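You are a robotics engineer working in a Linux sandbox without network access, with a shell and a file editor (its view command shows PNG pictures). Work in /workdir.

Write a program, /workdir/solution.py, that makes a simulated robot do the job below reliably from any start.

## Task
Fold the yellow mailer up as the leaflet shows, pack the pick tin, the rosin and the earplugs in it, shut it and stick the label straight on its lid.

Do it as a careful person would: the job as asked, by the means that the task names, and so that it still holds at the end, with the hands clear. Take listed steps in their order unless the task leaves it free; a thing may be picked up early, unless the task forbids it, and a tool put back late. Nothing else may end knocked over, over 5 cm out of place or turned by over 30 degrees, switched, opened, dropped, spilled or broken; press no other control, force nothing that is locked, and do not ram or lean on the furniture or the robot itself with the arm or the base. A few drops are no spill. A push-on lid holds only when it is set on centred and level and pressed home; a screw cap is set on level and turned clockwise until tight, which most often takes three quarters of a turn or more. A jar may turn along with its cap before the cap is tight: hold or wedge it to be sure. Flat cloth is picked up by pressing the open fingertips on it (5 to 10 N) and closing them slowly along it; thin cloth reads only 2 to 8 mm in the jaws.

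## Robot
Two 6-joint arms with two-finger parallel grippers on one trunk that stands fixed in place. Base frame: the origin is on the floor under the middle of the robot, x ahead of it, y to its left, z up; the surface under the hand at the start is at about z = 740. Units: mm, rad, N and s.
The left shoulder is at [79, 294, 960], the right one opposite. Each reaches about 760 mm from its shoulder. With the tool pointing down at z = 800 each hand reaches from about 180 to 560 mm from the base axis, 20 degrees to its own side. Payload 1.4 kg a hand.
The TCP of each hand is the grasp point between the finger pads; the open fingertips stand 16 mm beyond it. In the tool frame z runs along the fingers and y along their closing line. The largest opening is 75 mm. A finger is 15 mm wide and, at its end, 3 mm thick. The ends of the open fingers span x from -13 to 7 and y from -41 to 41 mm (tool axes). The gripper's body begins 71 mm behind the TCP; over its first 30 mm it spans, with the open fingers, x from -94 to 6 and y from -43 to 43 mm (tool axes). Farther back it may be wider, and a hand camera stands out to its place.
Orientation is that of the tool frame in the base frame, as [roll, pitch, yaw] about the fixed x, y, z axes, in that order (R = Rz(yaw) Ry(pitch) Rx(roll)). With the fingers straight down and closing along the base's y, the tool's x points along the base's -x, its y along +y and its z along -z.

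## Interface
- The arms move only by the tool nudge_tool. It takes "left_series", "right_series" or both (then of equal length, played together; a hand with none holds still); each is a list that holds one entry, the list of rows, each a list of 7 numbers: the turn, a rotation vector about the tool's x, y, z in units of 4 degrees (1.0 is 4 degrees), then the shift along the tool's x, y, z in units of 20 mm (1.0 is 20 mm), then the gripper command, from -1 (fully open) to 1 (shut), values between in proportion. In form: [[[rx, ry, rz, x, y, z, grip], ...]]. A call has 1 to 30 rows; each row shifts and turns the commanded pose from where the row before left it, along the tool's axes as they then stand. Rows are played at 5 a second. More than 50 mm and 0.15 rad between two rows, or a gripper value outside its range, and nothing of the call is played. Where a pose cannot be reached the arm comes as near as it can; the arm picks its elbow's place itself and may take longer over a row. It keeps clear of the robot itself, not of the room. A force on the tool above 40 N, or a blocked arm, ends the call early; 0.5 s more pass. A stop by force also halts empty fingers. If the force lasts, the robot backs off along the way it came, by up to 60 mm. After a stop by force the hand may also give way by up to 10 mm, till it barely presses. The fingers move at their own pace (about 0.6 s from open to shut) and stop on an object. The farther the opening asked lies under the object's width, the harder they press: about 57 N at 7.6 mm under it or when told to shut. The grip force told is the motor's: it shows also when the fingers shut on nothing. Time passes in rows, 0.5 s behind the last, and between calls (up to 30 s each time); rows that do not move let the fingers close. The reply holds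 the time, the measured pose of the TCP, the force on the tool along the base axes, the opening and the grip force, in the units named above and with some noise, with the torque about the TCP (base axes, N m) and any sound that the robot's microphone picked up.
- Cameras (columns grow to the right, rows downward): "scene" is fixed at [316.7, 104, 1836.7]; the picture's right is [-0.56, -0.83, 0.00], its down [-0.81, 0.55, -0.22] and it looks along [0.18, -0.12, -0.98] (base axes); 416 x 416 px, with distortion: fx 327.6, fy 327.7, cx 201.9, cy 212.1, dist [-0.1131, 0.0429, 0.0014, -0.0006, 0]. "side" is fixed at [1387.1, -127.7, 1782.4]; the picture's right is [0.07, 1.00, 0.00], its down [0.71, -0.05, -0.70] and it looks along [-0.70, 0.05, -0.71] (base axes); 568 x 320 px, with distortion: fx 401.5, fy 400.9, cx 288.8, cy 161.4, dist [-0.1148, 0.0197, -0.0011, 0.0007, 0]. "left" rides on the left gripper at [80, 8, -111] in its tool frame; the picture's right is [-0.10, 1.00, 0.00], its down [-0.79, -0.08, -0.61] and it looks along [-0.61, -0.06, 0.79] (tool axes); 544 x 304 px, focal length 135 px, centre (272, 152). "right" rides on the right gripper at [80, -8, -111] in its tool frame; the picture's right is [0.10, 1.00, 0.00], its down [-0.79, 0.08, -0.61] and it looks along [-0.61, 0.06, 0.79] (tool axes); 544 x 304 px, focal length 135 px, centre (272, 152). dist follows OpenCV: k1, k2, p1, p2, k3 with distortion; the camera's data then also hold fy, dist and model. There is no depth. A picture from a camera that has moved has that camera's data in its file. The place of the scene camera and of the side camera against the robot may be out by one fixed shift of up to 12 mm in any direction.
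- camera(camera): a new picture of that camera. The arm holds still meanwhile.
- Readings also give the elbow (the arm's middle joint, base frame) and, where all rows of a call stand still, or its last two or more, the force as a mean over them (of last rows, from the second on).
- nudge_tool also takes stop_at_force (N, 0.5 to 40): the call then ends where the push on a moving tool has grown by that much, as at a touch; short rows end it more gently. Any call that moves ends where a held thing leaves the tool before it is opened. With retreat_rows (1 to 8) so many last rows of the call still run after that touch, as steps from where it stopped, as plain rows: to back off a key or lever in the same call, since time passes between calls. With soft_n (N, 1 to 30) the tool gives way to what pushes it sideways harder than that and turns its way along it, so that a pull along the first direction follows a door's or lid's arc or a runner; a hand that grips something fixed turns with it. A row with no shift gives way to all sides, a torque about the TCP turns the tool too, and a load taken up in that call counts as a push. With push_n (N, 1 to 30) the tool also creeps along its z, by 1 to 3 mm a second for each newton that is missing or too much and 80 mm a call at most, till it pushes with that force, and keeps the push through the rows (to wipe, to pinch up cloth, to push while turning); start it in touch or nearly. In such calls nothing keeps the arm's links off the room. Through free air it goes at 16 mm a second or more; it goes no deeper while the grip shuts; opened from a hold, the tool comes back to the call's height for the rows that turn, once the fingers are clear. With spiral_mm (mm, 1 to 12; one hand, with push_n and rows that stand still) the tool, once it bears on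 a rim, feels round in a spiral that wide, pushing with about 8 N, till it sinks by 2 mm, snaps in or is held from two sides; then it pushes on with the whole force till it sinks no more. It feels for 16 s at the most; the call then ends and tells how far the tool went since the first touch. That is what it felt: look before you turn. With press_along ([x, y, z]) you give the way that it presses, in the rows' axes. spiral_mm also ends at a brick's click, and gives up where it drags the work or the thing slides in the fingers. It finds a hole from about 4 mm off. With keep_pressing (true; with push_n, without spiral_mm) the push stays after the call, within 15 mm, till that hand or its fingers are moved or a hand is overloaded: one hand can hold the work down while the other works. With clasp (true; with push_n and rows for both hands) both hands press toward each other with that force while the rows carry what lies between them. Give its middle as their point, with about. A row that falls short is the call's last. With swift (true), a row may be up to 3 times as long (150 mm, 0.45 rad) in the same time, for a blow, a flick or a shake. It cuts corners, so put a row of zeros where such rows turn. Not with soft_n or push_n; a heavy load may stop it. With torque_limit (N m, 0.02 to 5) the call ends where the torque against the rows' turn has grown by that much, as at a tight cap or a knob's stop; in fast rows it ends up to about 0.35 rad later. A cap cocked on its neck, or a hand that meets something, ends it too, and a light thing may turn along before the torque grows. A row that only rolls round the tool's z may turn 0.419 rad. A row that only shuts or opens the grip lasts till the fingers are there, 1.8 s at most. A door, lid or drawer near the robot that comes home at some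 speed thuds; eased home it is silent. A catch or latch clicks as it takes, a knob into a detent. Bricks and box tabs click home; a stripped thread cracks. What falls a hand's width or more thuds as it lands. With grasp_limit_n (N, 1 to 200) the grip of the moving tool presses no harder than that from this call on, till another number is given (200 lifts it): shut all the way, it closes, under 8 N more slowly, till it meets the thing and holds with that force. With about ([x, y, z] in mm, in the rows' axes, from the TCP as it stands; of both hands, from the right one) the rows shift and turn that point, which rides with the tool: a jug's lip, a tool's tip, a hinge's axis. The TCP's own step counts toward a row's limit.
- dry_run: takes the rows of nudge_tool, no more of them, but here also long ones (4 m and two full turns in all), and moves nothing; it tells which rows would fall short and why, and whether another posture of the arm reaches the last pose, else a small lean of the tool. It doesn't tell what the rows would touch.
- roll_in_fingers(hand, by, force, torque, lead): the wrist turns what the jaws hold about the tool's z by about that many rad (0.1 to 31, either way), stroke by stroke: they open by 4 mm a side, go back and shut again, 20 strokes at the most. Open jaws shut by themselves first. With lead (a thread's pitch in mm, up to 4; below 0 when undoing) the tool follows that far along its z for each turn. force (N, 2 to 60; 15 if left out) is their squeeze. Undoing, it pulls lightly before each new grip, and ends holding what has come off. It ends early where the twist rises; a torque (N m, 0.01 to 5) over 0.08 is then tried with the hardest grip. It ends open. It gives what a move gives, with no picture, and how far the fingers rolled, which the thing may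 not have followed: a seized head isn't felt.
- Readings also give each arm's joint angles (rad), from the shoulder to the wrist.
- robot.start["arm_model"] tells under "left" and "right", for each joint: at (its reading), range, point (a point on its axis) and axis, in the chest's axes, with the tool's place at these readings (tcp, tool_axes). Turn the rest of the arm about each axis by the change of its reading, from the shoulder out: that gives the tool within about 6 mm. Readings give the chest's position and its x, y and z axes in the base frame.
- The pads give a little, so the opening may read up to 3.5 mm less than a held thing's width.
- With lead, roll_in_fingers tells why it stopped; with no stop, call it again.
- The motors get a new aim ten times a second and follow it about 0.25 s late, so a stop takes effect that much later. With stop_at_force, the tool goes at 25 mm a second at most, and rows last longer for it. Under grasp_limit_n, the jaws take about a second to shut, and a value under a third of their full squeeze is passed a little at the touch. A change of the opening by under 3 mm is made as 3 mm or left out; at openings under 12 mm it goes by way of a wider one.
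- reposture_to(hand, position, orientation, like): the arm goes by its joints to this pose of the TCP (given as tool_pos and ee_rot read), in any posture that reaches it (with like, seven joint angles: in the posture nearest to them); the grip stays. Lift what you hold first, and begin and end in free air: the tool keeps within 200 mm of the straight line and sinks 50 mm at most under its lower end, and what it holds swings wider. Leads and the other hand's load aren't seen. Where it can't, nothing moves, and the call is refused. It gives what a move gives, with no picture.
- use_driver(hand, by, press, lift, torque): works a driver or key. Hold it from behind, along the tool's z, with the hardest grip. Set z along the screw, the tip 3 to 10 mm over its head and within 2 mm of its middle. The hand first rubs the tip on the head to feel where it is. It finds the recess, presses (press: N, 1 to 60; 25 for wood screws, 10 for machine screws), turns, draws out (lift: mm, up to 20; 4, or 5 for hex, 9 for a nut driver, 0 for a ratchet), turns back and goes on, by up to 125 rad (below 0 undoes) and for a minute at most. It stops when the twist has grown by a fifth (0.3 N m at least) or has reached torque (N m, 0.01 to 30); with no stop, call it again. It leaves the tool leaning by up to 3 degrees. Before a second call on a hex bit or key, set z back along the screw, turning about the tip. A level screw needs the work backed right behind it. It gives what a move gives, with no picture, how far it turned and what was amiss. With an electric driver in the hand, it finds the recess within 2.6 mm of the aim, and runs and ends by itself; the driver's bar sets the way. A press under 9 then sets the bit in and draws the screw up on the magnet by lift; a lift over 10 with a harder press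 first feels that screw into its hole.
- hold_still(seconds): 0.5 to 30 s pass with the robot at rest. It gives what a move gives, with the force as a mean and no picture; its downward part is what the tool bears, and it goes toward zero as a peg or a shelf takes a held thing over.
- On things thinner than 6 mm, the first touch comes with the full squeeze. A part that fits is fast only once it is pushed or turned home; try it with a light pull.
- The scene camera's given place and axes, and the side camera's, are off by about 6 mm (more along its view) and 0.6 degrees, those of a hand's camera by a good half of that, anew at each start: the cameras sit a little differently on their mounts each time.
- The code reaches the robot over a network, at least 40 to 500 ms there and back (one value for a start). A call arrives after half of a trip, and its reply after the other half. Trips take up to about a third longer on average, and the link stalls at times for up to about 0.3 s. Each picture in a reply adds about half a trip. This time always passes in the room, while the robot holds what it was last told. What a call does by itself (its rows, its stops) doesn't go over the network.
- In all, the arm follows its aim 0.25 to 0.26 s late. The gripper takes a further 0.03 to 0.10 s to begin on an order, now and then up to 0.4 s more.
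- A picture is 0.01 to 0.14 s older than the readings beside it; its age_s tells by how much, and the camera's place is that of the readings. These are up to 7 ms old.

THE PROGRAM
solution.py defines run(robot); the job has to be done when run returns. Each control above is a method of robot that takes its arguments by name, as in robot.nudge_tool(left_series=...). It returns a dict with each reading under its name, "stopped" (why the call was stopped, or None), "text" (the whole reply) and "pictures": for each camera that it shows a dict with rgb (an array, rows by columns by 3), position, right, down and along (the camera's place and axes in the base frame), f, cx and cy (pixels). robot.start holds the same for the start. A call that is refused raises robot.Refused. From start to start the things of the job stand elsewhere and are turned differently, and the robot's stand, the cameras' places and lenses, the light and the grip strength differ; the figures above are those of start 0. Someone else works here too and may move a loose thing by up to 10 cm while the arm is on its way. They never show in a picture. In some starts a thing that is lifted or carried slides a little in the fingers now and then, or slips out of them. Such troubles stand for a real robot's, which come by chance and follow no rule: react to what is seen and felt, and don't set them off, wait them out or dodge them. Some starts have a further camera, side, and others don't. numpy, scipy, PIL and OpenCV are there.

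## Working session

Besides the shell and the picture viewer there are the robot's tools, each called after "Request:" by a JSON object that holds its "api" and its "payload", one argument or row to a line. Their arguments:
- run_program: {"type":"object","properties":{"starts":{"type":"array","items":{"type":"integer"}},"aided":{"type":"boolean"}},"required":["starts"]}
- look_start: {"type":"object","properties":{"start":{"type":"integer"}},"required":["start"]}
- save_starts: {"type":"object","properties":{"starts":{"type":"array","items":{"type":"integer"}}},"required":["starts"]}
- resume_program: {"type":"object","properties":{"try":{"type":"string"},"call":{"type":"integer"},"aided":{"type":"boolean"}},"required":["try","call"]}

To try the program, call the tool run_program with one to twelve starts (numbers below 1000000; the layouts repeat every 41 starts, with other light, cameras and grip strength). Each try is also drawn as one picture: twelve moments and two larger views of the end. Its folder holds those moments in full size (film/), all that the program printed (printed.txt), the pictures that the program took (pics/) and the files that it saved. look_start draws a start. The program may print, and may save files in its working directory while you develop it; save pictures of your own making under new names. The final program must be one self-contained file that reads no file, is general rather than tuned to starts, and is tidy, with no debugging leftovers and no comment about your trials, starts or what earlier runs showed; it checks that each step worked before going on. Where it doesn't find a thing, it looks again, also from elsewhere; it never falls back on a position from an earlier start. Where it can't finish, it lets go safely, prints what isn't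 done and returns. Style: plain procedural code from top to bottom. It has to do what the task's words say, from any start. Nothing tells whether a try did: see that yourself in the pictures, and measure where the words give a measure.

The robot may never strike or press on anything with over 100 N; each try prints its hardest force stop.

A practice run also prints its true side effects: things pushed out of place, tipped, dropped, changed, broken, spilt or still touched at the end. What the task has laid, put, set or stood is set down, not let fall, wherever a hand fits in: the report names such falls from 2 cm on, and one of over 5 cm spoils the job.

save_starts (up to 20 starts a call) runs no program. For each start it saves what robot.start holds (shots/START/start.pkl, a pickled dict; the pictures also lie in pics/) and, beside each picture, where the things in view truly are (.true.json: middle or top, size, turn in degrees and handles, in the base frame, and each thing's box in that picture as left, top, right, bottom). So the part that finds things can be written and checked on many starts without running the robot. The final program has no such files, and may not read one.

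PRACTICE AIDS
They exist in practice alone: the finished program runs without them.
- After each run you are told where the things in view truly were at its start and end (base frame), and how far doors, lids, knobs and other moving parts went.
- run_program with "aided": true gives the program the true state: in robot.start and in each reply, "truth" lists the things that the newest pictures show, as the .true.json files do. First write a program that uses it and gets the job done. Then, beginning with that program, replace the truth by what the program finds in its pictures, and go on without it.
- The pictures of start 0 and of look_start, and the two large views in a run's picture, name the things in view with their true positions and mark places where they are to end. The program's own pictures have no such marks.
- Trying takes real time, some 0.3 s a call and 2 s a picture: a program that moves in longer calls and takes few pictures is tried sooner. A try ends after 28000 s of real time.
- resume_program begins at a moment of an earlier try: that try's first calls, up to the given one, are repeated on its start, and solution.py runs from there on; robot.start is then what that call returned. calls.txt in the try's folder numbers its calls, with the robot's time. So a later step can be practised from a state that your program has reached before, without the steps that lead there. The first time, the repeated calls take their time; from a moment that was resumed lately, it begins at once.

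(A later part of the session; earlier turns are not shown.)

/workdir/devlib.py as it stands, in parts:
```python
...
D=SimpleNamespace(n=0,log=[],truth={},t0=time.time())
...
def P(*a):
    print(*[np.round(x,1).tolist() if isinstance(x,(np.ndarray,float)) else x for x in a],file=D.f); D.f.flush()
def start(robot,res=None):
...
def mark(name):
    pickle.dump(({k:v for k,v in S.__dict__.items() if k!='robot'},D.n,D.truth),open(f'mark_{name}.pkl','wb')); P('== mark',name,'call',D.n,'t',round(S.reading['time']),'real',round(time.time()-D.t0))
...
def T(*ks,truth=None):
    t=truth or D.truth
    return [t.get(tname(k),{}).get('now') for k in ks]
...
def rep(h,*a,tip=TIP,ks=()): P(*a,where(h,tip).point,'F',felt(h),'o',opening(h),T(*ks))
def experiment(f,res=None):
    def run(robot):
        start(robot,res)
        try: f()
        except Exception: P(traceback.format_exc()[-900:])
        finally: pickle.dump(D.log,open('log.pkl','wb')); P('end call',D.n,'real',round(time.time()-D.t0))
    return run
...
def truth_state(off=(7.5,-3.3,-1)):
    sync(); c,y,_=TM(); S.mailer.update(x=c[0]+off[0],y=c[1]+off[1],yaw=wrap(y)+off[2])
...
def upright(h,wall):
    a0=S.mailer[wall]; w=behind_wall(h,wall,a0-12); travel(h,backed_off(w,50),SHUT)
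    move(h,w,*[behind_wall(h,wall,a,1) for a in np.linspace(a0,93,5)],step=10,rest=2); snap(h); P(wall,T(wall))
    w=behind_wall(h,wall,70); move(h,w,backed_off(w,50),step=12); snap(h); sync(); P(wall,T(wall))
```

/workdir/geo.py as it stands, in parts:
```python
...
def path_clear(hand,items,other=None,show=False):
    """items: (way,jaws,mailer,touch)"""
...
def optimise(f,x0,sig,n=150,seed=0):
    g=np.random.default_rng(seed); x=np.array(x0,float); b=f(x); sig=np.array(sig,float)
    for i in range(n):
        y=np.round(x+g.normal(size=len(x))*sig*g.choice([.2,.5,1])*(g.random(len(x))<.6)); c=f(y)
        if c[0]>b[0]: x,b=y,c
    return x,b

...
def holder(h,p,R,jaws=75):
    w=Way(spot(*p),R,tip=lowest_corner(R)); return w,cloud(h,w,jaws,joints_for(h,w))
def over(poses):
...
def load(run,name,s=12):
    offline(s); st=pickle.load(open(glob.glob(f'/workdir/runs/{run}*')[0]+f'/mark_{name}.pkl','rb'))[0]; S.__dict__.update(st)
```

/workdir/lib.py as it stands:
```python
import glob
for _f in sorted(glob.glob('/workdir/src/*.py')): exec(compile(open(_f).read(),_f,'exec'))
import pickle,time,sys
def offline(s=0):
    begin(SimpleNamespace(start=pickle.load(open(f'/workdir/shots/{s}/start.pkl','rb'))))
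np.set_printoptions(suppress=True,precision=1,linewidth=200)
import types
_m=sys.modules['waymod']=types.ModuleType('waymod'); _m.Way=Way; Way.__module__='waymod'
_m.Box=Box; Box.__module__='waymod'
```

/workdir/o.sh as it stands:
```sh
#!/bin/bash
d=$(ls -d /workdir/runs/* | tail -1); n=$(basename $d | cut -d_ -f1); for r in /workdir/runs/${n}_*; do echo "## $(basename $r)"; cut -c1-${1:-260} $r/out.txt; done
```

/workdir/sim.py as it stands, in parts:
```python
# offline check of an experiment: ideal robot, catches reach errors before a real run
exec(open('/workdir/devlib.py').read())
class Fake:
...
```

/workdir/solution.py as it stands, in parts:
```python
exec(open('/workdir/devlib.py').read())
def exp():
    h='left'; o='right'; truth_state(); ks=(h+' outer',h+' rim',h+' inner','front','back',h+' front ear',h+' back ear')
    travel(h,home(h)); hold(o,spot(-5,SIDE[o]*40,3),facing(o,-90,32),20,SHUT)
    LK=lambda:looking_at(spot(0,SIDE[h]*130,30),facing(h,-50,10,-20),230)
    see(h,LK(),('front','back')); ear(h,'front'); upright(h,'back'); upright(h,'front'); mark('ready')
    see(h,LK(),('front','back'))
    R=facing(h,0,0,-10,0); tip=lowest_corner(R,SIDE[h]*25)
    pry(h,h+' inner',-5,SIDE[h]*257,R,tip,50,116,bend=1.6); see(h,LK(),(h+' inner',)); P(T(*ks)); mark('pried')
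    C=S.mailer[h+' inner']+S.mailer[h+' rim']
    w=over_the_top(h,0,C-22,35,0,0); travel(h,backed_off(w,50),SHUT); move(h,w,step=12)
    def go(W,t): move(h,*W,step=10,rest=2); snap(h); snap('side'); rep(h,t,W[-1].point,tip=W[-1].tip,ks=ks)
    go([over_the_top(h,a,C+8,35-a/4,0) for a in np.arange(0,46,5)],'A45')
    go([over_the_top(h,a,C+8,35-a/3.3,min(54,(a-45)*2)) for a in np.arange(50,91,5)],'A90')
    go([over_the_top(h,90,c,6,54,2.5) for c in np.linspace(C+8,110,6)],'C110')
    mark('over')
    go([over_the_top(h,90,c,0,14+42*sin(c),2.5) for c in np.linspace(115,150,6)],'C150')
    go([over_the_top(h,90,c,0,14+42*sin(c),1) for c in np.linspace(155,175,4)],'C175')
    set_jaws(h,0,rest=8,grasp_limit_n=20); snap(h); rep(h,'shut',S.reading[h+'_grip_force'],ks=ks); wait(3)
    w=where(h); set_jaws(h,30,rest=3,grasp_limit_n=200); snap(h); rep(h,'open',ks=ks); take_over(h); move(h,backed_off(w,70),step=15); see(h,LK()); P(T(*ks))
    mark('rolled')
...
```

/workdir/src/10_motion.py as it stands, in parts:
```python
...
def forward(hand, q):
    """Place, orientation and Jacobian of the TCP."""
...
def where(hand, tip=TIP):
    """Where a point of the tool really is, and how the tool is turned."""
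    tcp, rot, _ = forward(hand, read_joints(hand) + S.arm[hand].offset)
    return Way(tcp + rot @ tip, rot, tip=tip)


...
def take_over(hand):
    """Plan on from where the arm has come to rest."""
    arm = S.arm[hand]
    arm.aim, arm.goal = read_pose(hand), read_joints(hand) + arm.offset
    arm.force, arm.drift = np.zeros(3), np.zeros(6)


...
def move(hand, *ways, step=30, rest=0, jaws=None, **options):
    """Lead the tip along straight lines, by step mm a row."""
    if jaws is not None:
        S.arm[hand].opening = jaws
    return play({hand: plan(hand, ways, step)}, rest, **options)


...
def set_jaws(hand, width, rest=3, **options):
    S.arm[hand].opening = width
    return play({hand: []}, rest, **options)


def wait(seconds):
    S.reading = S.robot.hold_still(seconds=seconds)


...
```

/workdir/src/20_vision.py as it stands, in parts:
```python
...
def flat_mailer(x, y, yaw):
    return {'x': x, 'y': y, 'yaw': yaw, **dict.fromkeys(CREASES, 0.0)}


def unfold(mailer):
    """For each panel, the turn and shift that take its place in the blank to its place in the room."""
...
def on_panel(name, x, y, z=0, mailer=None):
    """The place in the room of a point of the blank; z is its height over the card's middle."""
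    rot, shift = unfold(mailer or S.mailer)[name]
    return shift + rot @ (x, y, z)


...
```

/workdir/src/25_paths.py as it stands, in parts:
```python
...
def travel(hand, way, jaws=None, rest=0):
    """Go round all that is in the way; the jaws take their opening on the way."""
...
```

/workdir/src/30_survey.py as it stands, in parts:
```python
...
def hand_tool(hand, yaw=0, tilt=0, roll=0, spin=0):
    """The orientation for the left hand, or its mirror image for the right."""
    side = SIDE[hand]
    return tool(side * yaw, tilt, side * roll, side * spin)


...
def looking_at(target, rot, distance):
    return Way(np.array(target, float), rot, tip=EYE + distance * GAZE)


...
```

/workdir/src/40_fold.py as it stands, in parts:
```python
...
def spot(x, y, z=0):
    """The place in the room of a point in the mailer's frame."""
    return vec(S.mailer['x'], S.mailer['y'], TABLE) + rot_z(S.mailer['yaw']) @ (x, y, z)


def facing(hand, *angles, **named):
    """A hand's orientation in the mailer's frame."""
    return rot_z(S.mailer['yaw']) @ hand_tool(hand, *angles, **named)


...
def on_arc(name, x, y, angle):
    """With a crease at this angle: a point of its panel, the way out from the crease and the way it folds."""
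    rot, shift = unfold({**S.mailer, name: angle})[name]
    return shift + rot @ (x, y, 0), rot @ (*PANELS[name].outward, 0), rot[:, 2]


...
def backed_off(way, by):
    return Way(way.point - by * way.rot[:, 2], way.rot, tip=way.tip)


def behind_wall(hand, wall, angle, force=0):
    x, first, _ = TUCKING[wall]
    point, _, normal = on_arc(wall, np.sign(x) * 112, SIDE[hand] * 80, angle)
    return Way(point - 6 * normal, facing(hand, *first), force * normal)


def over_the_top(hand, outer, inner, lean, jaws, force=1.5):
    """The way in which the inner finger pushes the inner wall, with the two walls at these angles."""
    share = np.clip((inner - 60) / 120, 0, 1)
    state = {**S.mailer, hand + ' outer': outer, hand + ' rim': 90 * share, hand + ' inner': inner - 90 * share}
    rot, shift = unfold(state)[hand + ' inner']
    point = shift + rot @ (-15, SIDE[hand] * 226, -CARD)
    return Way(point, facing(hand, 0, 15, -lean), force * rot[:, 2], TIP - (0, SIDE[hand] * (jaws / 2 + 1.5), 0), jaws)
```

View /workdir/v/m.png

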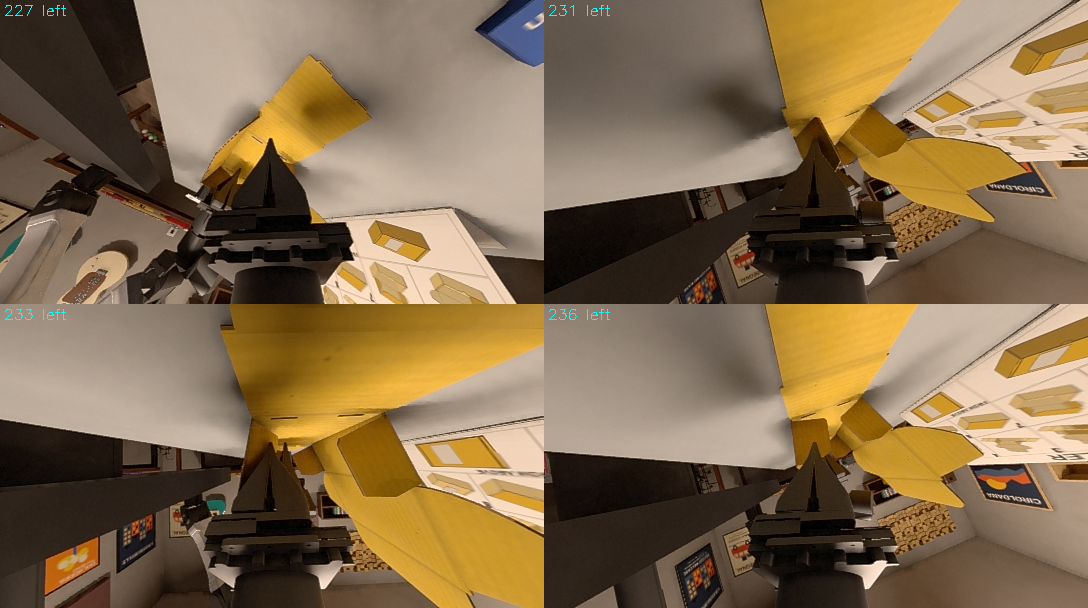

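```bash
cd /workdir; cat > t.py <<'E'
from geo import *
load('040','ears')
h='left'; S.mailer.update(flat_mailer(400,0,0)); S.mailer.update({'front':70,'back':70,**{f'{a} {b} ear':88 for a in HANDS for b in('front','back')}})
wall=sys.argv[1]; sg=1 if wall=='back' else -1
def run(x,show=False):
    it=[]
    if x[3]<25 or x[3]>62 or x[4]>88: return (-99,'')
    w,o=holder('right',(-5,-35,3),facing('right',-90,32),0)
    for a,g in ((64,16),(64,6),(80,6),(93,6)):
        m={**S.mailer,wall:a}; R=facing(h,*x[:3])
        it.append((Way(on_panel(wall,sg*(59+x[3]),x[4],-g,m),R),0,m,[(wall,-1,'f')]))
    it.append((backed_off(it[0][0],45),0,it[0][2],[]))
    return path_clear(h,it,o,show)
f=over([(375,0),(418,0)])(run)
for x0 in ([[-15,5,-60,35,84],[-5,0,-65,45,86]] if sg>0 else [[-80,45,30,50,80],[-60,40,20,55,70]]):
    x,b=optimise(f,x0,[10,8,8,8,4],n=150); print(wall,x,b,flush=True)
E
(timeout 280 python t.py back > a.txt & timeout 280 python t.py front > b.txt; wait); cat a.txt b.txt
```

```text
back [-17.   9. -66.  32.  88.] (-2.4, 'f-/left back ear', 1)
back [-12.   8. -77.  32.  88.] (-1.9, 'rail/table', 0)
front [-87.   2.  40.  61.  72.] (12.9, 'f+/front', 1)
front [-77.  34.  34.  61.  62.] (12.1, 'f+/front', 1)
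```

```bash
cd /workdir; python - <<'E'
s=open('src/40_fold.py').read()
a=s.index('def behind_wall('); b=s.index('def over_the_top(')
s=s[:a]+'''def behind_wall(hand, wall, angle, force=0):
    x, y, angles = {'back': (95, 88, (-17, 9, -64)), 'front': (-117, 70, (-80, 35, 32))}[wall]
    point, _, normal = on_arc(wall, x, SIDE[hand] * y, angle)
    return Way(point - 6 * normal, facing(hand, *angles), force * normal)


'''+s[b:]
open('src/40_fold.py','w').write(s)
s=open('devlib.py').read()
s=s.replace("w=behind_wall(h,wall,a0-12); travel(h,backed_off(w,50),SHUT)","w=behind_wall(h,wall,a0-18); travel(h,backed_off(w,35),SHUT)").replace("w=behind_wall(h,wall,70); move(h,w,backed_off(w,50),step=12)","w=behind_wall(h,wall,66); move(h,w,backed_off(w,35),step=12)").replace("behind_wall(h,wall,a,1) for a in np.linspace(a0,93,5)","behind_wall(h,wall,a,1.3) for a in np.linspace(a0,93,5)")
open('devlib.py','w').write(s)
E
sed -i "s/ear(h,'front'); upright/ear(h,'front'); mark('eared'); upright/" solution.py
```

```text
(no output)
```

Request:
{"api": "resume_program", "payload": {
  "try": "040_start12",
  "call": 221,
  "aided": true
}}

```text
start 12: the program ran to its end; ended at 517 s after 15 calls; force stops 0; side effects: merch mailer is still touched; picture: runs/042_start12/film.png
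truly, at the start (base frame, mm): yellow mailer middle [334.0, 1.0, 741.0], turned -89.0 degrees; pick tin middle [260.0, 361.0, 748.0], turned -108.0 degrees; yellow mailer inside top [338.0, 1.0, 743.0], turned -89.0 degrees; rosin middle [469.0, 374.0, 748.0], turned -80.0 degrees; earplugs middle [374.0, 350.0, 748.0], turned -97.0 degrees; label middle [342.0, -362.0, 815.0], turned -102.0 degrees; yellow mailer left inner wall middle [330.0, 221.0, 741.0], turned to 0.0 degrees (shut 90.0, open 0.0); yellow mailer left wall top middle [330.0, 181.0, 741.0], turned to 0.0 degrees (shut 90.0, open 0.0); yellow mailer front wall middle [238.0, -1.0, 741.0], turned to 0.0 degrees (shut 90.0, open 0.0); yellow mailer right front ear middle [241.0, -128.0, 741.0], turned to -0.0 degrees (shut 90.0, open 0.0); yellow mailer left outer wall middle [331.0, 141.0, 741.0], turned to -0.0 degrees (shut 90.0, open 0.0); yellow mailer right outer wall middle [336.0, -140.0, 741.0], turned to -0.0 degrees (shut 90.0, open 0.0); yellow mailer left back ear middle [426.0, 129.0, 741.0], turned to 0.0 degrees (shut 90.0, open 0.0); yellow mailer right wall top middle [337.0, -180.0, 741.0], turned to 0.0 degrees (shut 90.0, open 0.0); yellow mailer back wall middle [430.0, 2.0, 741.0], turned to -0.0 degrees (shut 90.0, open 0.0); yellow mailer left front ear middle [237.0, 125.0, 741.0], turned to -0.0 degrees (shut 90.0, open 0.0)
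truly, at the end (base frame, mm): yellow mailer middle [409.0, -2.0, 741.0], turned -93.0 degrees; pick tin middle [260.0, 361.0, 748.0], turned -108.0 degrees; yellow mailer inside top [413.0, -3.0, 743.0], turned -93.0 degrees; rosin middle [469.0, 374.0, 748.0], turned -80.0 degrees; earplugs middle [374.0, 350.0, 748.0], turned -97.0 degrees; label middle [340.0, -365.0, 815.0], turned -100.0 degrees; yellow mailer right front ear middle [364.0, -100.0, 782.0], turned to 90.1 degrees (shut 90.0, open 0.0); yellow mailer left front ear middle [373.0, 99.0, 782.0], turned to 89.7 degrees (shut 90.0, open 0.0); yellow mailer front wall middle [343.0, 1.0, 777.0], turned to 77.7 degrees (shut 90.0, open 0.0); yellow mailer right back ear middle [454.0, -106.0, 785.0], turned to 85.9 degrees (shut 90.0, open 0.0); yellow mailer left wall top middle [418.0, 178.0, 742.0], turned to 0.0 degrees (shut 90.0, open 0.0); yellow mailer left outer wall middle [416.0, 138.0, 741.0], turned to -0.0 degrees (shut 90.0, open 0.0); yellow mailer right outer wall middle [403.0, -143.0, 742.0], turned to 0.0 degrees (shut 90.0, open 0.0); yellow mailer back wall middle [483.0, -6.0, 776.0], turned to 66.5 degrees (shut 90.0, open 0.0); yellow mailer left inner wall middle [420.0, 218.0, 742.0], turned to 0.0 degrees (shut 90.0, open 0.0); yellow mailer left back ear middle [463.0, 98.0, 785.0], turned to 84.5 degrees (shut 90.0, open 0.0)
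truly, parts that move: yellow mailer left inner wall turns from 90 (shut) to 0 (open) degrees: 0 at the start, 0 to 0 on the way, 0 at the end; yellow mailer left wall top turns from 90 (shut) to 0 (open) degrees: 0 at the start, 0 to 0 on the way, 0 at the end; yellow mailer front wall turns from 90 (shut) to 0 (open) degrees: 0 at the start, 0 to 92.3 on the way, 77.7 at the end; yellow mailer right front ear turns from 90 (shut) to 0 (open) degrees: -0 at the start, -0 to 90.1 on the way, 90.1 at the end; yellow mailer left outer wall turns from 90 (shut) to 0 (open) degrees: -0 at the start, -0 to -0 on the way, -0 at the end; yellow mailer right outer wall turns from 90 (shut) to 0 (open) degrees: -0 at the start, -0 to -0 on the way, 0 at the end; yellow mailer left back ear turns from 90 (shut) to 0 (open) degrees: 0 at the start, 0 to 84.5 on the way, 84.5 at the end; yellow mailer right wall top turns from 90 (shut) to 0 (open) degrees: 0 at the start, 0 to 0 on the way, -0 at the end
```

```bash
cd /workdir; ./o.sh; python mont.py - -15:
```

```text
## 042_start12
see  x:416.3(416.5)~0.8 y:-7.2(-6.3)~0.2 yaw:-3.7(-4.0)~0.2 front:76.4(76.2)~0.5 back:63.3(66.4)~0.9
-- left front ear
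45.7 [385.4, 127.4, 764.8] [384.5, 128.9, 765.0] F [-3.3, 1.2, 0.6] o 0.0 [33.0, 92.3, 66.5]
148.0 [383.1, 64.4, 765.3] [379.0, 65.9, 762.1] F [-1.2, 1.3, 1.3] o 0.0 [150.1, 77.9, 66.5]
off [380.8, 152.9, 800.0] F [0.1, -0.2, -1.3] o 0.0 [89.7, 77.7, 66.5]
([409.0, -2.0, 741.0], -3.0, 0)
== mark eared call 236 t 516 real 76
Traceback (most recent call last):
  File "<string>", line 50, in run
  File "solution.py", line 6, in exp
    see(h,LK(),('front','back')); ear(h,'front'); mark('eared'); upright(h,'back'); upright(h,'front'); mark('ready')
                                                                 ~~~~~~~^^^^^^^^^^
  File "<string>", line 88, in upright
  File "/workdir/src/25_paths.py", line 117, in travel
    raise GiveUp(f'the {hand} hand cannot reach {np.round(way.point)}')
<run_path>.GiveUp: the left hand cannot reach [515. 106. 780.]

end call 236 real 76
```

View /workdir/v/m.png

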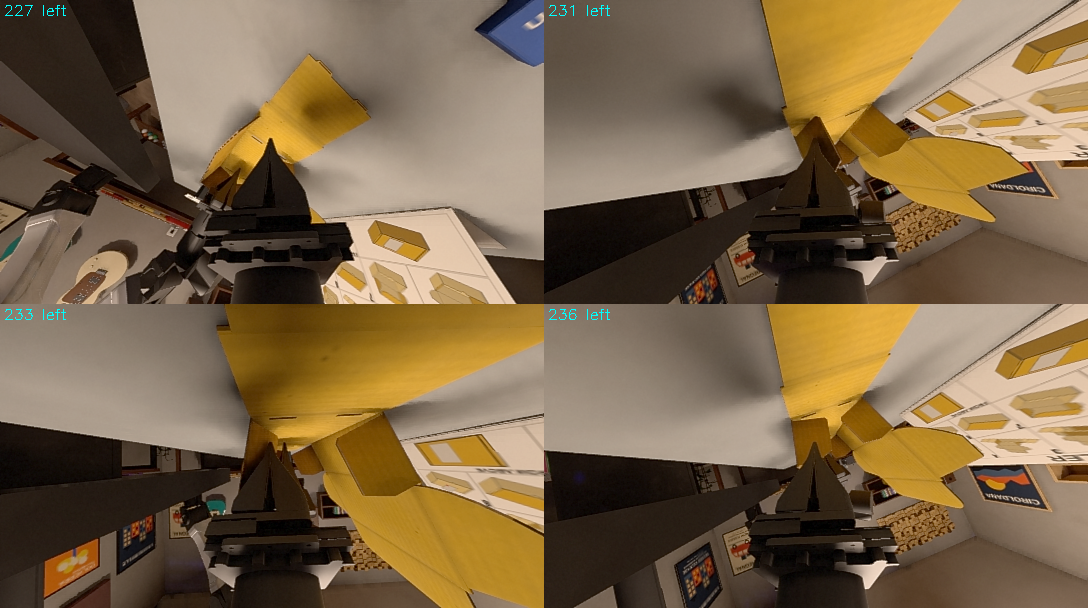

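```bash
cd /workdir; cat > fake.py <<'E'
"""python fake.py : run solution.py's experiment on a perfect-tracking stand-in (reach / code errors only)"""
import os,sys
src=open('/workdir/solution.py').read(); os.makedirs('/tmp/fk',exist_ok=True); os.chdir('/tmp/fk')
exec(src)
D.fake=True
class Fake:
    Refused=Exception
    def __init__(s): s.start=pickle.load(open('/workdir/shots/12/start.pkl','rb'))
    def __getattr__(s,k):
        def f(**a):
            r=dict(S.reading); r.update(stopped=None,text='',truth=[])
            for h in HANDS:
                q=S.arm[h].goal-S.arm[h].offset; j=np.zeros(7); j[JOINTS]=q; t,R,_=forward(h,q)
                r.update({h+'_joint angles':j,h+'_tool_pos':t,h+'_ee_rot':Rotation.from_matrix(R).as_euler('xyz'),h+'_contact_force':-np.array(S.arm[h].force),h+'_opening':max(2.1,S.arm[h].opening)}); r.pop(h+'_mean force',None)
            return r
        return f
snap=lambda c:None
def see(h,way,*a,**k): travel(h,way)
sync0=sync
def sync(*a):
    if not hasattr(D,'synced'): sync0(); D.synced=1
run(Fake()); print(open('out.txt').read()[-int(sys.argv[1]) if len(sys.argv)>1 else -700:])
E
cat >> devlib.py <<'E'
def assume(**k):
    if getattr(D,'fake',0): S.mailer.update({a.replace('_',' '):b for a,b in k.items()})
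E
sed -i "s/(-17, 9, -64)/(-6, 4, -64)/" src/40_fold.py
sed -i "s/ear(h,'front'); mark('eared'); //; s/('040','ears')/('042','eared')/; s/^    travel(h,home(h)); hold.*$//; s/    C=S.mailer/    assume(left_inner=62,back=84,front=84); C=S.mailer/; s/see(h,LK(),('front','back')); upright/upright/" solution.py; python fake.py
```

```text
0.0, 0.0, 77.7, 66.5, 89.7, 84.5]
C110 [405.6, 54.5, 809.3] [405.6, 54.5, 809.3] F [-0.1, -0.9, 2.3] o 54 [-0.0, 0.0, 0.0, 77.7, 66.5, 89.7, 84.5]
== mark over call 258 t 516 real 3
C150 [406.7, 69.2, 783.3] [406.7, 69.2, 783.3] F [-0.2, -2.2, 1.3] o 35.0 [-0.0, 0.0, 0.0, 77.7, 66.5, 89.7, 84.5]
C175 [407.8, 85.6, 774.5] [407.8, 85.6, 774.5] F [-0.1, -1.0, 0.1] o 17.7 [-0.0, 0.0, 0.0, 77.7, 66.5, 89.7, 84.5]
shut 43.5 [408.5, 95.9, 774.5] F [-0.1, -1.0, 0.1] o 2.1 [-0.0, 0.0, 0.0, 77.7, 66.5, 89.7, 84.5]
open [408.5, 95.9, 774.5] F [-0.1, -1.0, 0.1] o 30 [-0.0, 0.0, 0.0, 77.7, 66.5, 89.7, 84.5]
[-0.0, 0.0, 0.0, 77.7, 66.5, 89.7, 84.5]
== mark rolled call 265 t 516 real 4
end call 265 real 4
```

Request:
{"api": "resume_program", "payload": {
  "try": "042_start12",
  "call": 236,
  "aided": true
}}

```text
start 12: the program ran to its end; ended at 613 s after 49 calls; force stops 0; side effects: merch mailer is still touched; picture: runs/043_start12/film.png
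truly, at the start (base frame, mm): yellow mailer middle [334.0, 1.0, 741.0], turned -89.0 degrees; pick tin middle [260.0, 361.0, 748.0], turned -108.0 degrees; yellow mailer inside top [338.0, 1.0, 743.0], turned -89.0 degrees; rosin middle [469.0, 374.0, 748.0], turned -80.0 degrees; earplugs middle [374.0, 350.0, 748.0], turned -97.0 degrees; label middle [342.0, -362.0, 815.0], turned -102.0 degrees; yellow mailer left inner wall middle [330.0, 221.0, 741.0], turned to 0.0 degrees (shut 90.0, open 0.0); yellow mailer left wall top middle [330.0, 181.0, 741.0], turned to 0.0 degrees (shut 90.0, open 0.0); yellow mailer front wall middle [238.0, -1.0, 741.0], turned to 0.0 degrees (shut 90.0, open 0.0); yellow mailer right front ear middle [241.0, -128.0, 741.0], turned to -0.0 degrees (shut 90.0, open 0.0); yellow mailer left outer wall middle [331.0, 141.0, 741.0], turned to -0.0 degrees (shut 90.0, open 0.0); yellow mailer right outer wall middle [336.0, -140.0, 741.0], turned to -0.0 degrees (shut 90.0, open 0.0); yellow mailer left back ear middle [426.0, 129.0, 741.0], turned to 0.0 degrees (shut 90.0, open 0.0); yellow mailer right wall top middle [337.0, -180.0, 741.0], turned to 0.0 degrees (shut 90.0, open 0.0); yellow mailer back wall middle [430.0, 2.0, 741.0], turned to -0.0 degrees (shut 90.0, open 0.0); yellow mailer left front ear middle [237.0, 125.0, 741.0], turned to -0.0 degrees (shut 90.0, open 0.0)
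truly, at the end (base frame, mm): yellow mailer middle [410.0, -1.0, 741.0], turned -93.0 degrees; pick tin middle [260.0, 361.0, 748.0], turned -108.0 degrees; yellow mailer inside top [414.0, -1.0, 743.0], turned -93.0 degrees; rosin middle [469.0, 374.0, 748.0], turned -80.0 degrees; earplugs middle [374.0, 350.0, 748.0], turned -97.0 degrees; label middle [340.0, -365.0, 815.0], turned -100.0 degrees; yellow mailer right front ear middle [369.0, -99.0, 779.0], turned to 90.0 degrees (shut 90.0, open 0.0); yellow mailer left inner wall middle [421.0, 206.0, 770.0], turned to 51.3 degrees (shut 90.0, open 0.0); yellow mailer front wall middle [348.0, 2.0, 778.0], turned to 84.7 degrees (shut 90.0, open 0.0); yellow mailer right back ear middle [443.0, -105.0, 781.0], turned to 85.8 degrees (shut 90.0, open 0.0); yellow mailer back wall middle [475.0, -4.0, 778.0], turned to 81.0 degrees (shut 90.0, open 0.0); yellow mailer right outer wall middle [403.0, -141.0, 742.0], turned to 0.0 degrees (shut 90.0, open 0.0); yellow mailer left wall top middle [419.0, 180.0, 742.0], turned to 0.1 degrees (shut 90.0, open 0.0); yellow mailer left front ear middle [379.0, 102.0, 779.0], turned to 88.1 degrees (shut 90.0, open 0.0); yellow mailer left outer wall middle [417.0, 139.0, 742.0], turned to 0.0 degrees (shut 90.0, open 0.0); yellow mailer left back ear middle [454.0, 99.0, 781.0], turned to 84.4 degrees (shut 90.0, open 0.0)
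truly, parts that move: yellow mailer left inner wall turns from 90 (shut) to 0 (open) degrees: 0 at the start, 0 to 98.5 on the way, 51.3 at the end; yellow mailer left wall top turns from 90 (shut) to 0 (open) degrees: 0 at the start, 0 to 1.7 on the way, 0.1 at the end; yellow mailer front wall turns from 90 (shut) to 0 (open) degrees: 0 at the start, 0 to 92.3 on the way, 84.7 at the end; yellow mailer right front ear turns from 90 (shut) to 0 (open) degrees: -0 at the start, -0 to 90.1 on the way, 90 at the end; yellow mailer left outer wall turns from 90 (shut) to 0 (open) degrees: -0 at the start, -0 to 0.1 on the way, 0 at the end; yellow mailer right outer wall turns from 90 (shut) to 0 (open) degrees: -0 at the start, -0 to -0 on the way, 0 at the end; yellow mailer left back ear turns from 90 (shut) to 0 (open) degrees: 0 at the start, 0 to 84.5 on the way, 84.4 at the end; yellow mailer right wall top turns from 90 (shut) to 0 (open) degrees: 0 at the start, 0 to 0 on the way, -0 at the end
```

```bash
cd /workdir; ./o.sh; python mont.py - -15:
```

```text
## 043_start12
back [85.9]
back [84.4]
front [92.3]
front [85.2]
== mark ready call 247 t 546 real 135
see  x:416.2(416.5)~0.8 y:-5.1(-5.3)~0.2 yaw:-3.4(-3.0)~0.2 front:85.2(85.2)~0.6 back:83.5(84.3)~0.4
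see  x:417.5(416.5)~0.8 y:-4.8(-5.3)~0.8 yaw:-2.6(-3.0)~0.4 left inner:52.4(51.4)~0.7
[-0.0, 0.5, 51.4, 85.2, 81.2, 89.7, 84.5]
== mark pried call 260 t 575 real 189
A45 [409.5, 148.3, 839.8] [409.0, 142.8, 842.2] F [0.2, 0.3, -1.2] o 0.0 [0.1, 0.1, 51.4, 85.2, 81.2, 89.7, 84.5]
A90 [405.6, 64.5, 845.8] [403.3, 62.6, 843.3] F [-2.5, 1.6, -0.2] o 54.1 [0.1, 0.1, 51.4, 85.2, 81.2, 89.7, 84.5]
C110 [405.2, 54.8, 809.3] [397.5, 65.5, 799.3] F [0.0, -0.3, 1.4] o 54.1 [0.1, 0.1, 51.4, 85.2, 81.2, 89.7, 84.5]
== mark over call 271 t 591 real 221
C150 [405.9, 69.5, 783.3] [399.0, 87.0, 774.1] F [-0.7, -0.3, 1.1] o 35.1 [0.1, 0.1, 51.4, 85.2, 81.2, 89.7, 84.5]
C175 [406.6, 85.9, 774.5] [402.4, 94.5, 769.9] F [0.2, -0.7, 0.4] o 17.3 [0.1, 0.1, 51.4, 85.2, 81.2, 85.5, 84.5]
shut 21.9 [405.4, 98.1, 770.4] F [0.4, -0.8, 1.7] o 2.4 [0.0, 0.1, 51.3, 84.7, 81.0, 88.3, 84.4]
open [403.9, 99.8, 769.3] F [0.5, -0.6, 0.4] o 30.4 [0.0, 0.1, 51.3, 84.7, 81.0, 88.1, 84.4]
see  x:416.9(417.5)~0.5 y:-3.2(-4.3)~0.3 yaw:-3.9(-4.0)~0.2
[0.0, 0.1, 51.3, 84.7, 81.0, 88.1, 84.4]
== mark rolled call 285 t 613 real 263
end call 285 real 263
```

View /workdir/v/m.png

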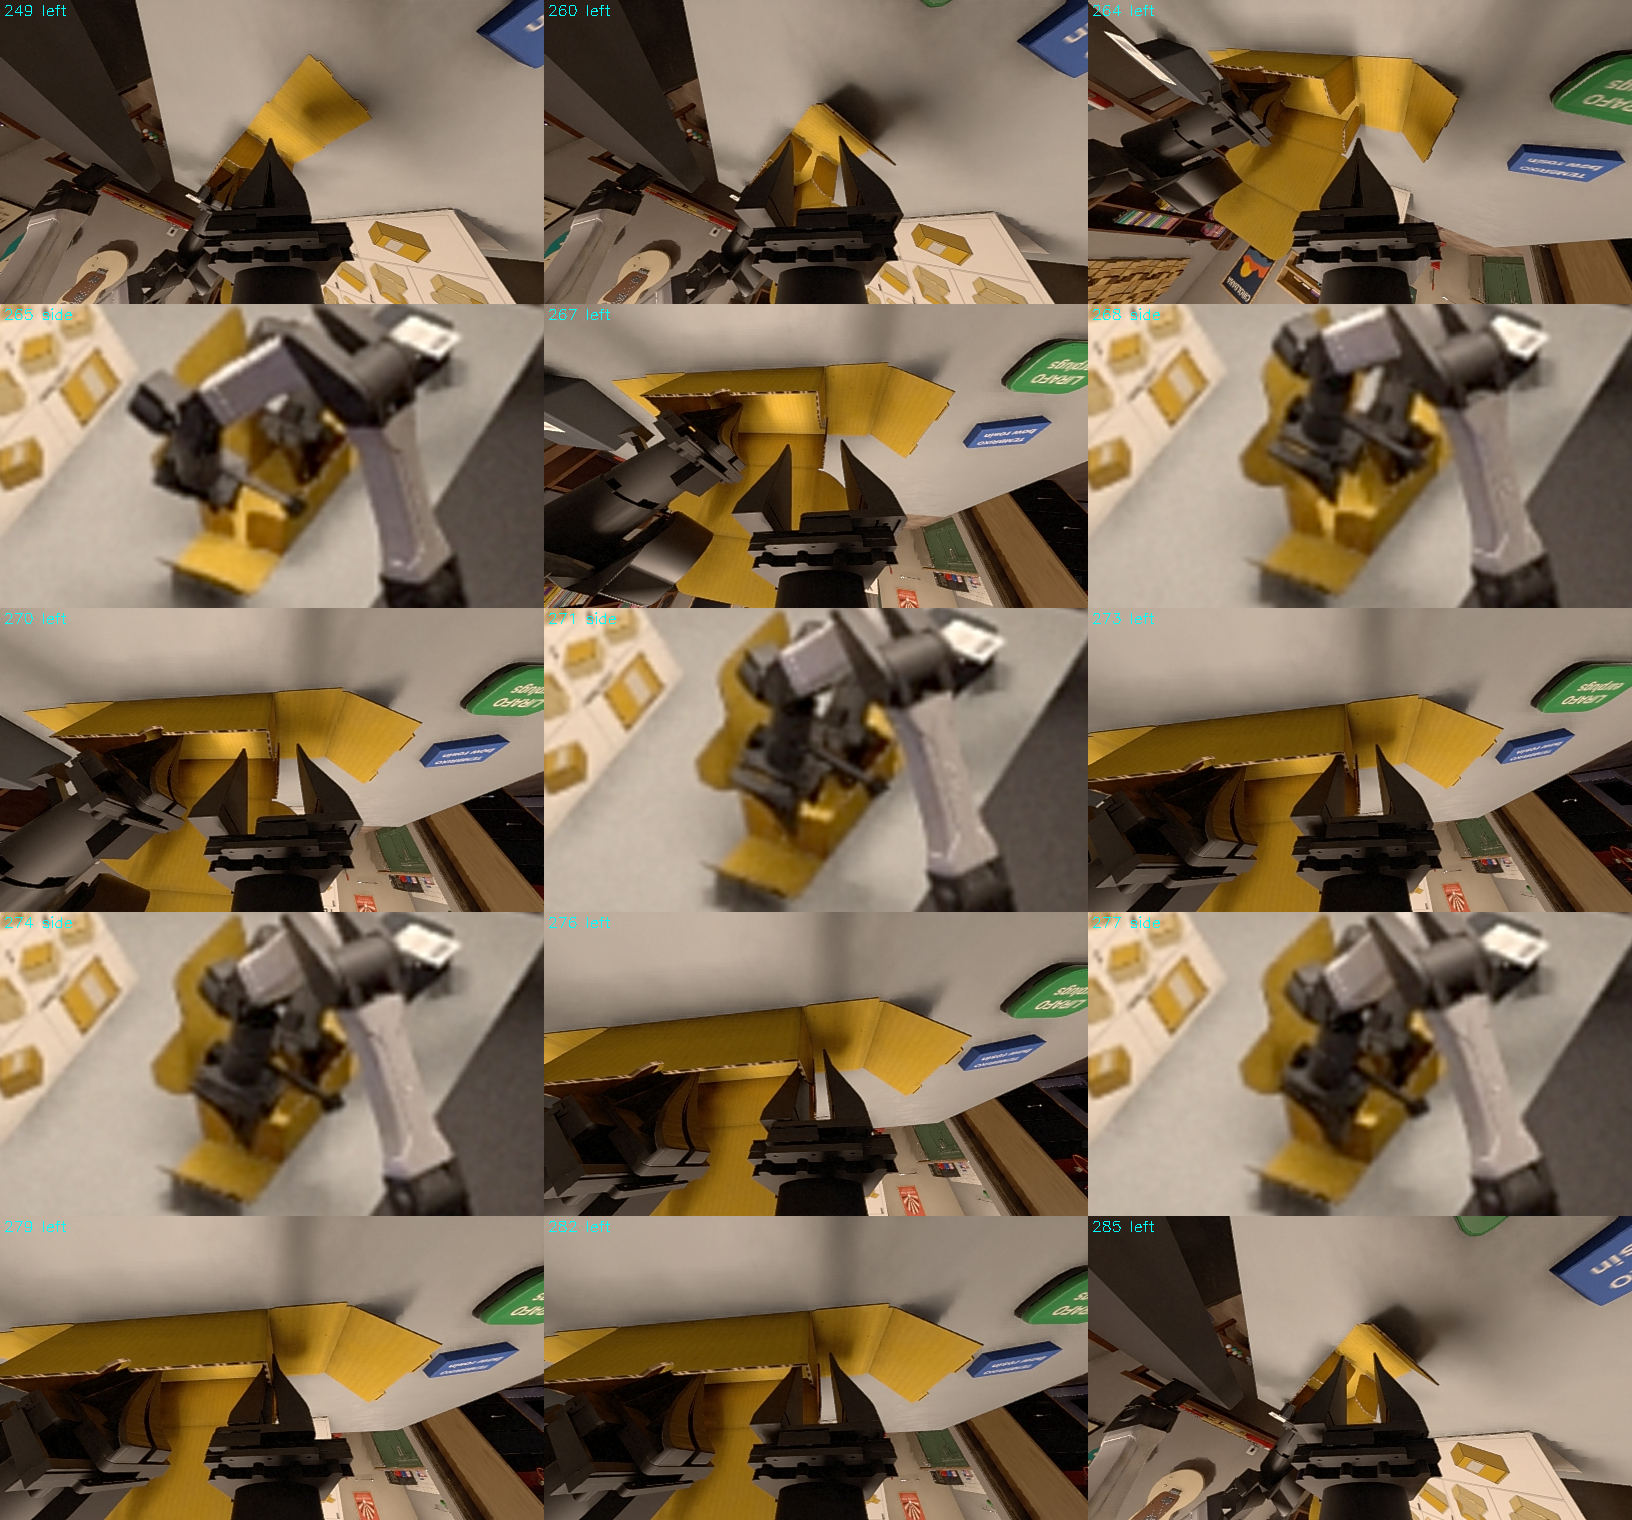

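```bash
cd /workdir
python - <<'E'
s=open('src/40_fold.py').read()
a=s.index('def over_the_top(')
s=s[:a]+'''def on_inner(hand, outer, inner, x, reach):
    """With the side walls at these angles: the inner one's orientation, and its point at reach from its crease."""
    share = np.clip((inner - 90) / 90, 0, 1)
    state = {**S.mailer, hand + ' outer': outer, hand + ' rim': 90 * share, hand + ' inner': inner - 90 * share}
    rot, shift = unfold(state)[hand + ' inner']
    return rot, shift + rot @ (x, SIDE[hand] * (184 + reach), 0)


def inner_grip(hand, outer, inner):
    rot, point = on_inner(hand, outer, inner, -30, 46)
    return Way(point, rot @ hand_tool(hand, 0, 15, -90))


def over_the_top(hand, outer, inner, lean, jaws, reach=29, force=2.5):
    """The way in which the inner finger's tip pushes the inner wall."""
    rot, point = on_inner(hand, outer, inner, -20, reach)
    return Way(point - CARD * rot[:, 2], facing(hand, 0, 18, -lean), force * rot[:, 2],
               TIP - (0, SIDE[hand] * (jaws / 2 + 1.5), 0), jaws)
'''
open('src/40_fold.py','w').write(s)
E
cat > solution.py <<'E'
exec(open('/workdir/devlib.py').read())
def exp():
    h='left'; o='right'; truth_state(); ks=(h+' outer',h+' rim',h+' inner','front','back',h+' front ear',h+' back ear')
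    LK=lambda:looking_at(spot(0,SIDE[h]*130,30),facing(h,-50,10,-20),230)
    def go(W,t): move(h,*W,step=10,rest=2); snap(h); rep(h,t,W[-1].point,tip=W[-1].tip,ks=ks)
    C=S.mailer[h+' inner']; g=inner_grip(h,0,62); travel(h,backed_off(g,50),40); move(h,g,step=8,rest=1); set_jaws(h,0,rest=5); snap(h); rep(h,'pinch',ks=ks)
    go([inner_grip(h,a,62-a*.45) for a in np.arange(0,46,5)],'A45')
    go([inner_grip(h,a,62-a*.45) for a in np.arange(50,94,5)],'A90'); wait(8)
    go([inner_grip(h,a,25+(90-a)/2) for a in np.arange(85,54,-5)],'A55'); set_jaws(h,30); move(h,backed_off(inner_grip(h,55,42),45),step=15); snap(h); sync(); P(T(*ks)); mark('lifted')
    assume(left_outer=55,left_inner=42)
    A,C=S.mailer[h+' outer'],S.mailer[h+' inner']+S.mailer[h+' rim']
    w=over_the_top(h,A-10,C,30,42,force=0); travel(h,backed_off(w,40),42); go([w],'at')
    go([over_the_top(h,a,c,30,42) for a,c in np.linspace((A,C),(90,70),9)],'A90')
    go([over_the_top(h,90,c,l,42) for c,l in np.linspace((70,30),(95,18),5)],'C95')
    mark('over')
    go([over_the_top(h,90,c,l,42,r) for c,l,r in np.linspace((95,18,29),(135,0,42),8)],'C135')
    go([over_the_top(h,90,c,0,13+42*sin(c),42,1.5) for c in np.linspace(140,165,5)],'C165')
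    set_jaws(h,0,rest=8,grasp_limit_n=20); snap(h); rep(h,'shut',S.reading[h+'_grip_force'],ks=ks); wait(3)
    w=where(h); set_jaws(h,40,rest=3,grasp_limit_n=200); snap(h); rep(h,'open',ks=ks); take_over(h); move(h,backed_off(w,70),step=15); see(h,LK()); P(T(*ks))
    mark('rolled')
run=experiment(exp,('043','rolled'))
E
python fake.py 300
```

```text
 88.1, 84.4]
shut 0.0 [404.3, 93.5, 777.5] F [-0.1, -1.4, 0.4] o 2.1 [0.0, 0.1, 51.3, 84.7, 81.0, 88.1, 84.4]
open [404.3, 93.5, 777.5] F [-0.1, -1.4, 0.4] o 40 [0.0, 0.1, 51.3, 84.7, 81.0, 88.1, 84.4]
[0.0, 0.1, 51.3, 84.7, 81.0, 88.1, 84.4]
== mark rolled call 305 t 613 real 1
end call 305 real 1
```

Request:
{"api": "resume_program", "payload": {
  "try": "043_start12",
  "call": 285,
  "aided": true
}}

```text
start 12: the program ran to its end; ended at 679 s after 33 calls; force stops 0; side effects: merch mailer is still touched; picture: runs/044_start12/film.png
truly, at the start (base frame, mm): yellow mailer middle [334.0, 1.0, 741.0], turned -89.0 degrees; pick tin middle [260.0, 361.0, 748.0], turned -108.0 degrees; yellow mailer inside top [338.0, 1.0, 743.0], turned -89.0 degrees; rosin middle [469.0, 374.0, 748.0], turned -80.0 degrees; earplugs middle [374.0, 350.0, 748.0], turned -97.0 degrees; label middle [342.0, -362.0, 815.0], turned -102.0 degrees; yellow mailer left inner wall middle [330.0, 221.0, 741.0], turned to 0.0 degrees (shut 90.0, open 0.0); yellow mailer left wall top middle [330.0, 181.0, 741.0], turned to 0.0 degrees (shut 90.0, open 0.0); yellow mailer front wall middle [238.0, -1.0, 741.0], turned to 0.0 degrees (shut 90.0, open 0.0); yellow mailer right front ear middle [241.0, -128.0, 741.0], turned to -0.0 degrees (shut 90.0, open 0.0); yellow mailer left outer wall middle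 [331.0, 141.0, 741.0], turned to -0.0 degrees (shut 90.0, open 0.0); yellow mailer right outer wall middle [336.0, -140.0, 741.0], turned to -0.0 degrees (shut 90.0, open 0.0); yellow mailer left back ear middle [426.0, 129.0, 741.0], turned to 0.0 degrees (shut 90.0, open 0.0); yellow mailer right wall top middle [337.0, -180.0, 741.0], turned to 0.0 degrees (shut 90.0, open 0.0); yellow mailer back wall middle [430.0, 2.0, 741.0], turned to -0.0 degrees (shut 90.0, open 0.0); yellow mailer left front ear middle [237.0, 125.0, 741.0], turned to -0.0 degrees (shut 90.0, open 0.0)
truly, at the end (base frame, mm): yellow mailer middle [411.0, -1.0, 741.0], turned -93.0 degrees; pick tin middle [260.0, 361.0, 748.0], turned -108.0 degrees; yellow mailer inside top [415.0, -1.0, 743.0], turned -93.0 degrees; rosin middle [469.0, 374.0, 748.0], turned -80.0 degrees; earplugs middle [374.0, 350.0, 748.0], turned -97.0 degrees; label middle [340.0, -365.0, 815.0], turned -100.0 degrees; yellow mailer right front ear middle [369.0, -98.0, 779.0], turned to 90.0 degrees (shut 90.0, open 0.0); yellow mailer front wall middle [349.0, 3.0, 778.0], turned to 84.7 degrees (shut 90.0, open 0.0); yellow mailer right back ear middle [443.0, -104.0, 781.0], turned to 85.8 degrees (shut 90.0, open 0.0); yellow mailer left wall top middle [420.0, 149.0, 803.0], turned to 30.8 degrees (shut 90.0, open 0.0); yellow mailer back wall middle [475.0, -4.0, 778.0], turned to 81.3 degrees (shut 90.0, open 0.0); yellow mailer right outer wall middle [402.0, -141.0, 742.0], turned to 0.0 degrees (shut 90.0, open 0.0); yellow mailer left inner wall middle [418.0, 116.0, 820.0], turned to 75.5 degrees (shut 90.0, open 0.0); yellow mailer left outer wall middle [418.0, 126.0, 771.0], turned to 51.4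 degrees (shut 90.0, open 0.0); yellow mailer left front ear middle [381.0, 101.0, 779.0], turned to 89.7 degrees (shut 90.0, open 0.0); yellow mailer left back ear middle [455.0, 99.0, 781.0], turned to 84.6 degrees (shut 90.0, open 0.0)
truly, parts that move: yellow mailer left inner wall turns from 90 (shut) to 0 (open) degrees: 0 at the start, 0 to 133.1 on the way, 75.5 at the end; yellow mailer left wall top turns from 90 (shut) to 0 (open) degrees: 0 at the start, 0 to 57.6 on the way, 30.8 at the end; yellow mailer front wall turns from 90 (shut) to 0 (open) degrees: 0 at the start, 0 to 92.3 on the way, 84.7 at the end; yellow mailer right front ear turns from 90 (shut) to 0 (open) degrees: -0 at the start, -0 to 90.1 on the way, 90 at the end; yellow mailer left outer wall turns from 90 (shut) to 0 (open) degrees: -0 at the start, -0 to 90.4 on the way, 51.4 at the end; yellow mailer right outer wall turns from 90 (shut) to 0 (open) degrees: -0 at the start, -0 to -0 on the way, 0 at the end; yellow mailer left back ear turns from 90 (shut) to 0 (open) degrees: 0 at the start, 0 to 90 on the way, 84.6 at the end; yellow mailer right wall top turns from 90 (shut) to 0 (open) degrees: 0 at the start, 0 to 0 on the way, -0 at the end
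```

```bash
cd /workdir; ./o.sh; python mont.py - -12:
```

```text
## 044_start12
pinch [395.4, 204.8, 781.7] F [-0.9, -0.1, 2.8] o 2.1 [-0.0, 0.0, 61.2, 84.7, 81.0, 88.1, 84.4]
A45 [398.9, 160.5, 844.4] [396.7, 165.9, 839.5] F [-4.1, 1.0, -1.8] o 2.1 [38.6, 1.2, 48.2, 84.7, 81.0, 88.1, 84.4]
A90 [393.6, 84.2, 864.9] [393.2, 99.9, 864.7] F [-1.4, 4.1, 0.3] o 2.1 [74.1, 0.7, 40.3, 84.7, 80.8, 88.1, 85.9]
A55 [397.6, 141.1, 853.1] [396.9, 146.5, 850.8] F [2.6, -1.8, -0.2] o 2.1 [48.6, 0.5, 50.2, 84.7, 80.8, 88.1, 84.6]
[42.3, 0.5, 50.2, 84.7, 80.8, 88.1, 84.6]
== mark lifted call 299 t 643 real 250
at [410.0, 174.8, 812.9] [406.8, 179.5, 809.9] F [-0.8, 0.2, 0.5] o 42.1 [40.4, 0.5, 50.2, 84.7, 80.8, 88.1, 84.6]
A90 [402.9, 74.2, 834.9] [398.0, 80.8, 825.6] F [-1.2, 1.2, 2.1] o 42.1 [82.7, 6.7, 83.8, 84.7, 80.5, 88.4, 87.9]
C95 [402.7, 70.7, 822.6] [397.8, 78.7, 815.4] F [-2.3, 1.5, 2.7] o 42.1 [83.6, 9.5, 100.9, 84.7, 80.5, 88.5, 88.1]
== mark over call 306 t 657 real 274
C135 [402.2, 63.8, 792.7] [399.6, 72.8, 789.0] F [-1.6, 0.5, 2.5] o 42.2 [90.3, 11.0, 133.1, 84.7, 80.8, 89.9, 89.9]
C165 [403.4, 80.1, 777.5] [402.4, 78.1, 783.3] F [-1.0, -2.6, 5.2] o 24.1 [90.3, 25.3, 129.0, 84.7, 81.0, 90.1, 89.9]
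shut 18.8 [403.4, 97.8, 777.4] F [-0.8, -2.1, 4.4] o 9.3 [90.4, 55.4, 123.1, 84.7, 81.2, 90.0, 90.0]
open [402.3, 101.4, 772.8] F [-0.9, -0.8, 2.1] o 40.3 [89.8, 46.1, 117.6, 84.7, 81.4, 89.7, 89.5]
see  x:417.8(418.5)~0.6 y:-6.7(-4.3)~2.0 yaw:-4.9(-4.0)~0.3
[51.4, 30.8, 75.5, 84.7, 81.3, 89.7, 84.6]
== mark rolled call 318 t 678 real 320
end call 318 real 320
```

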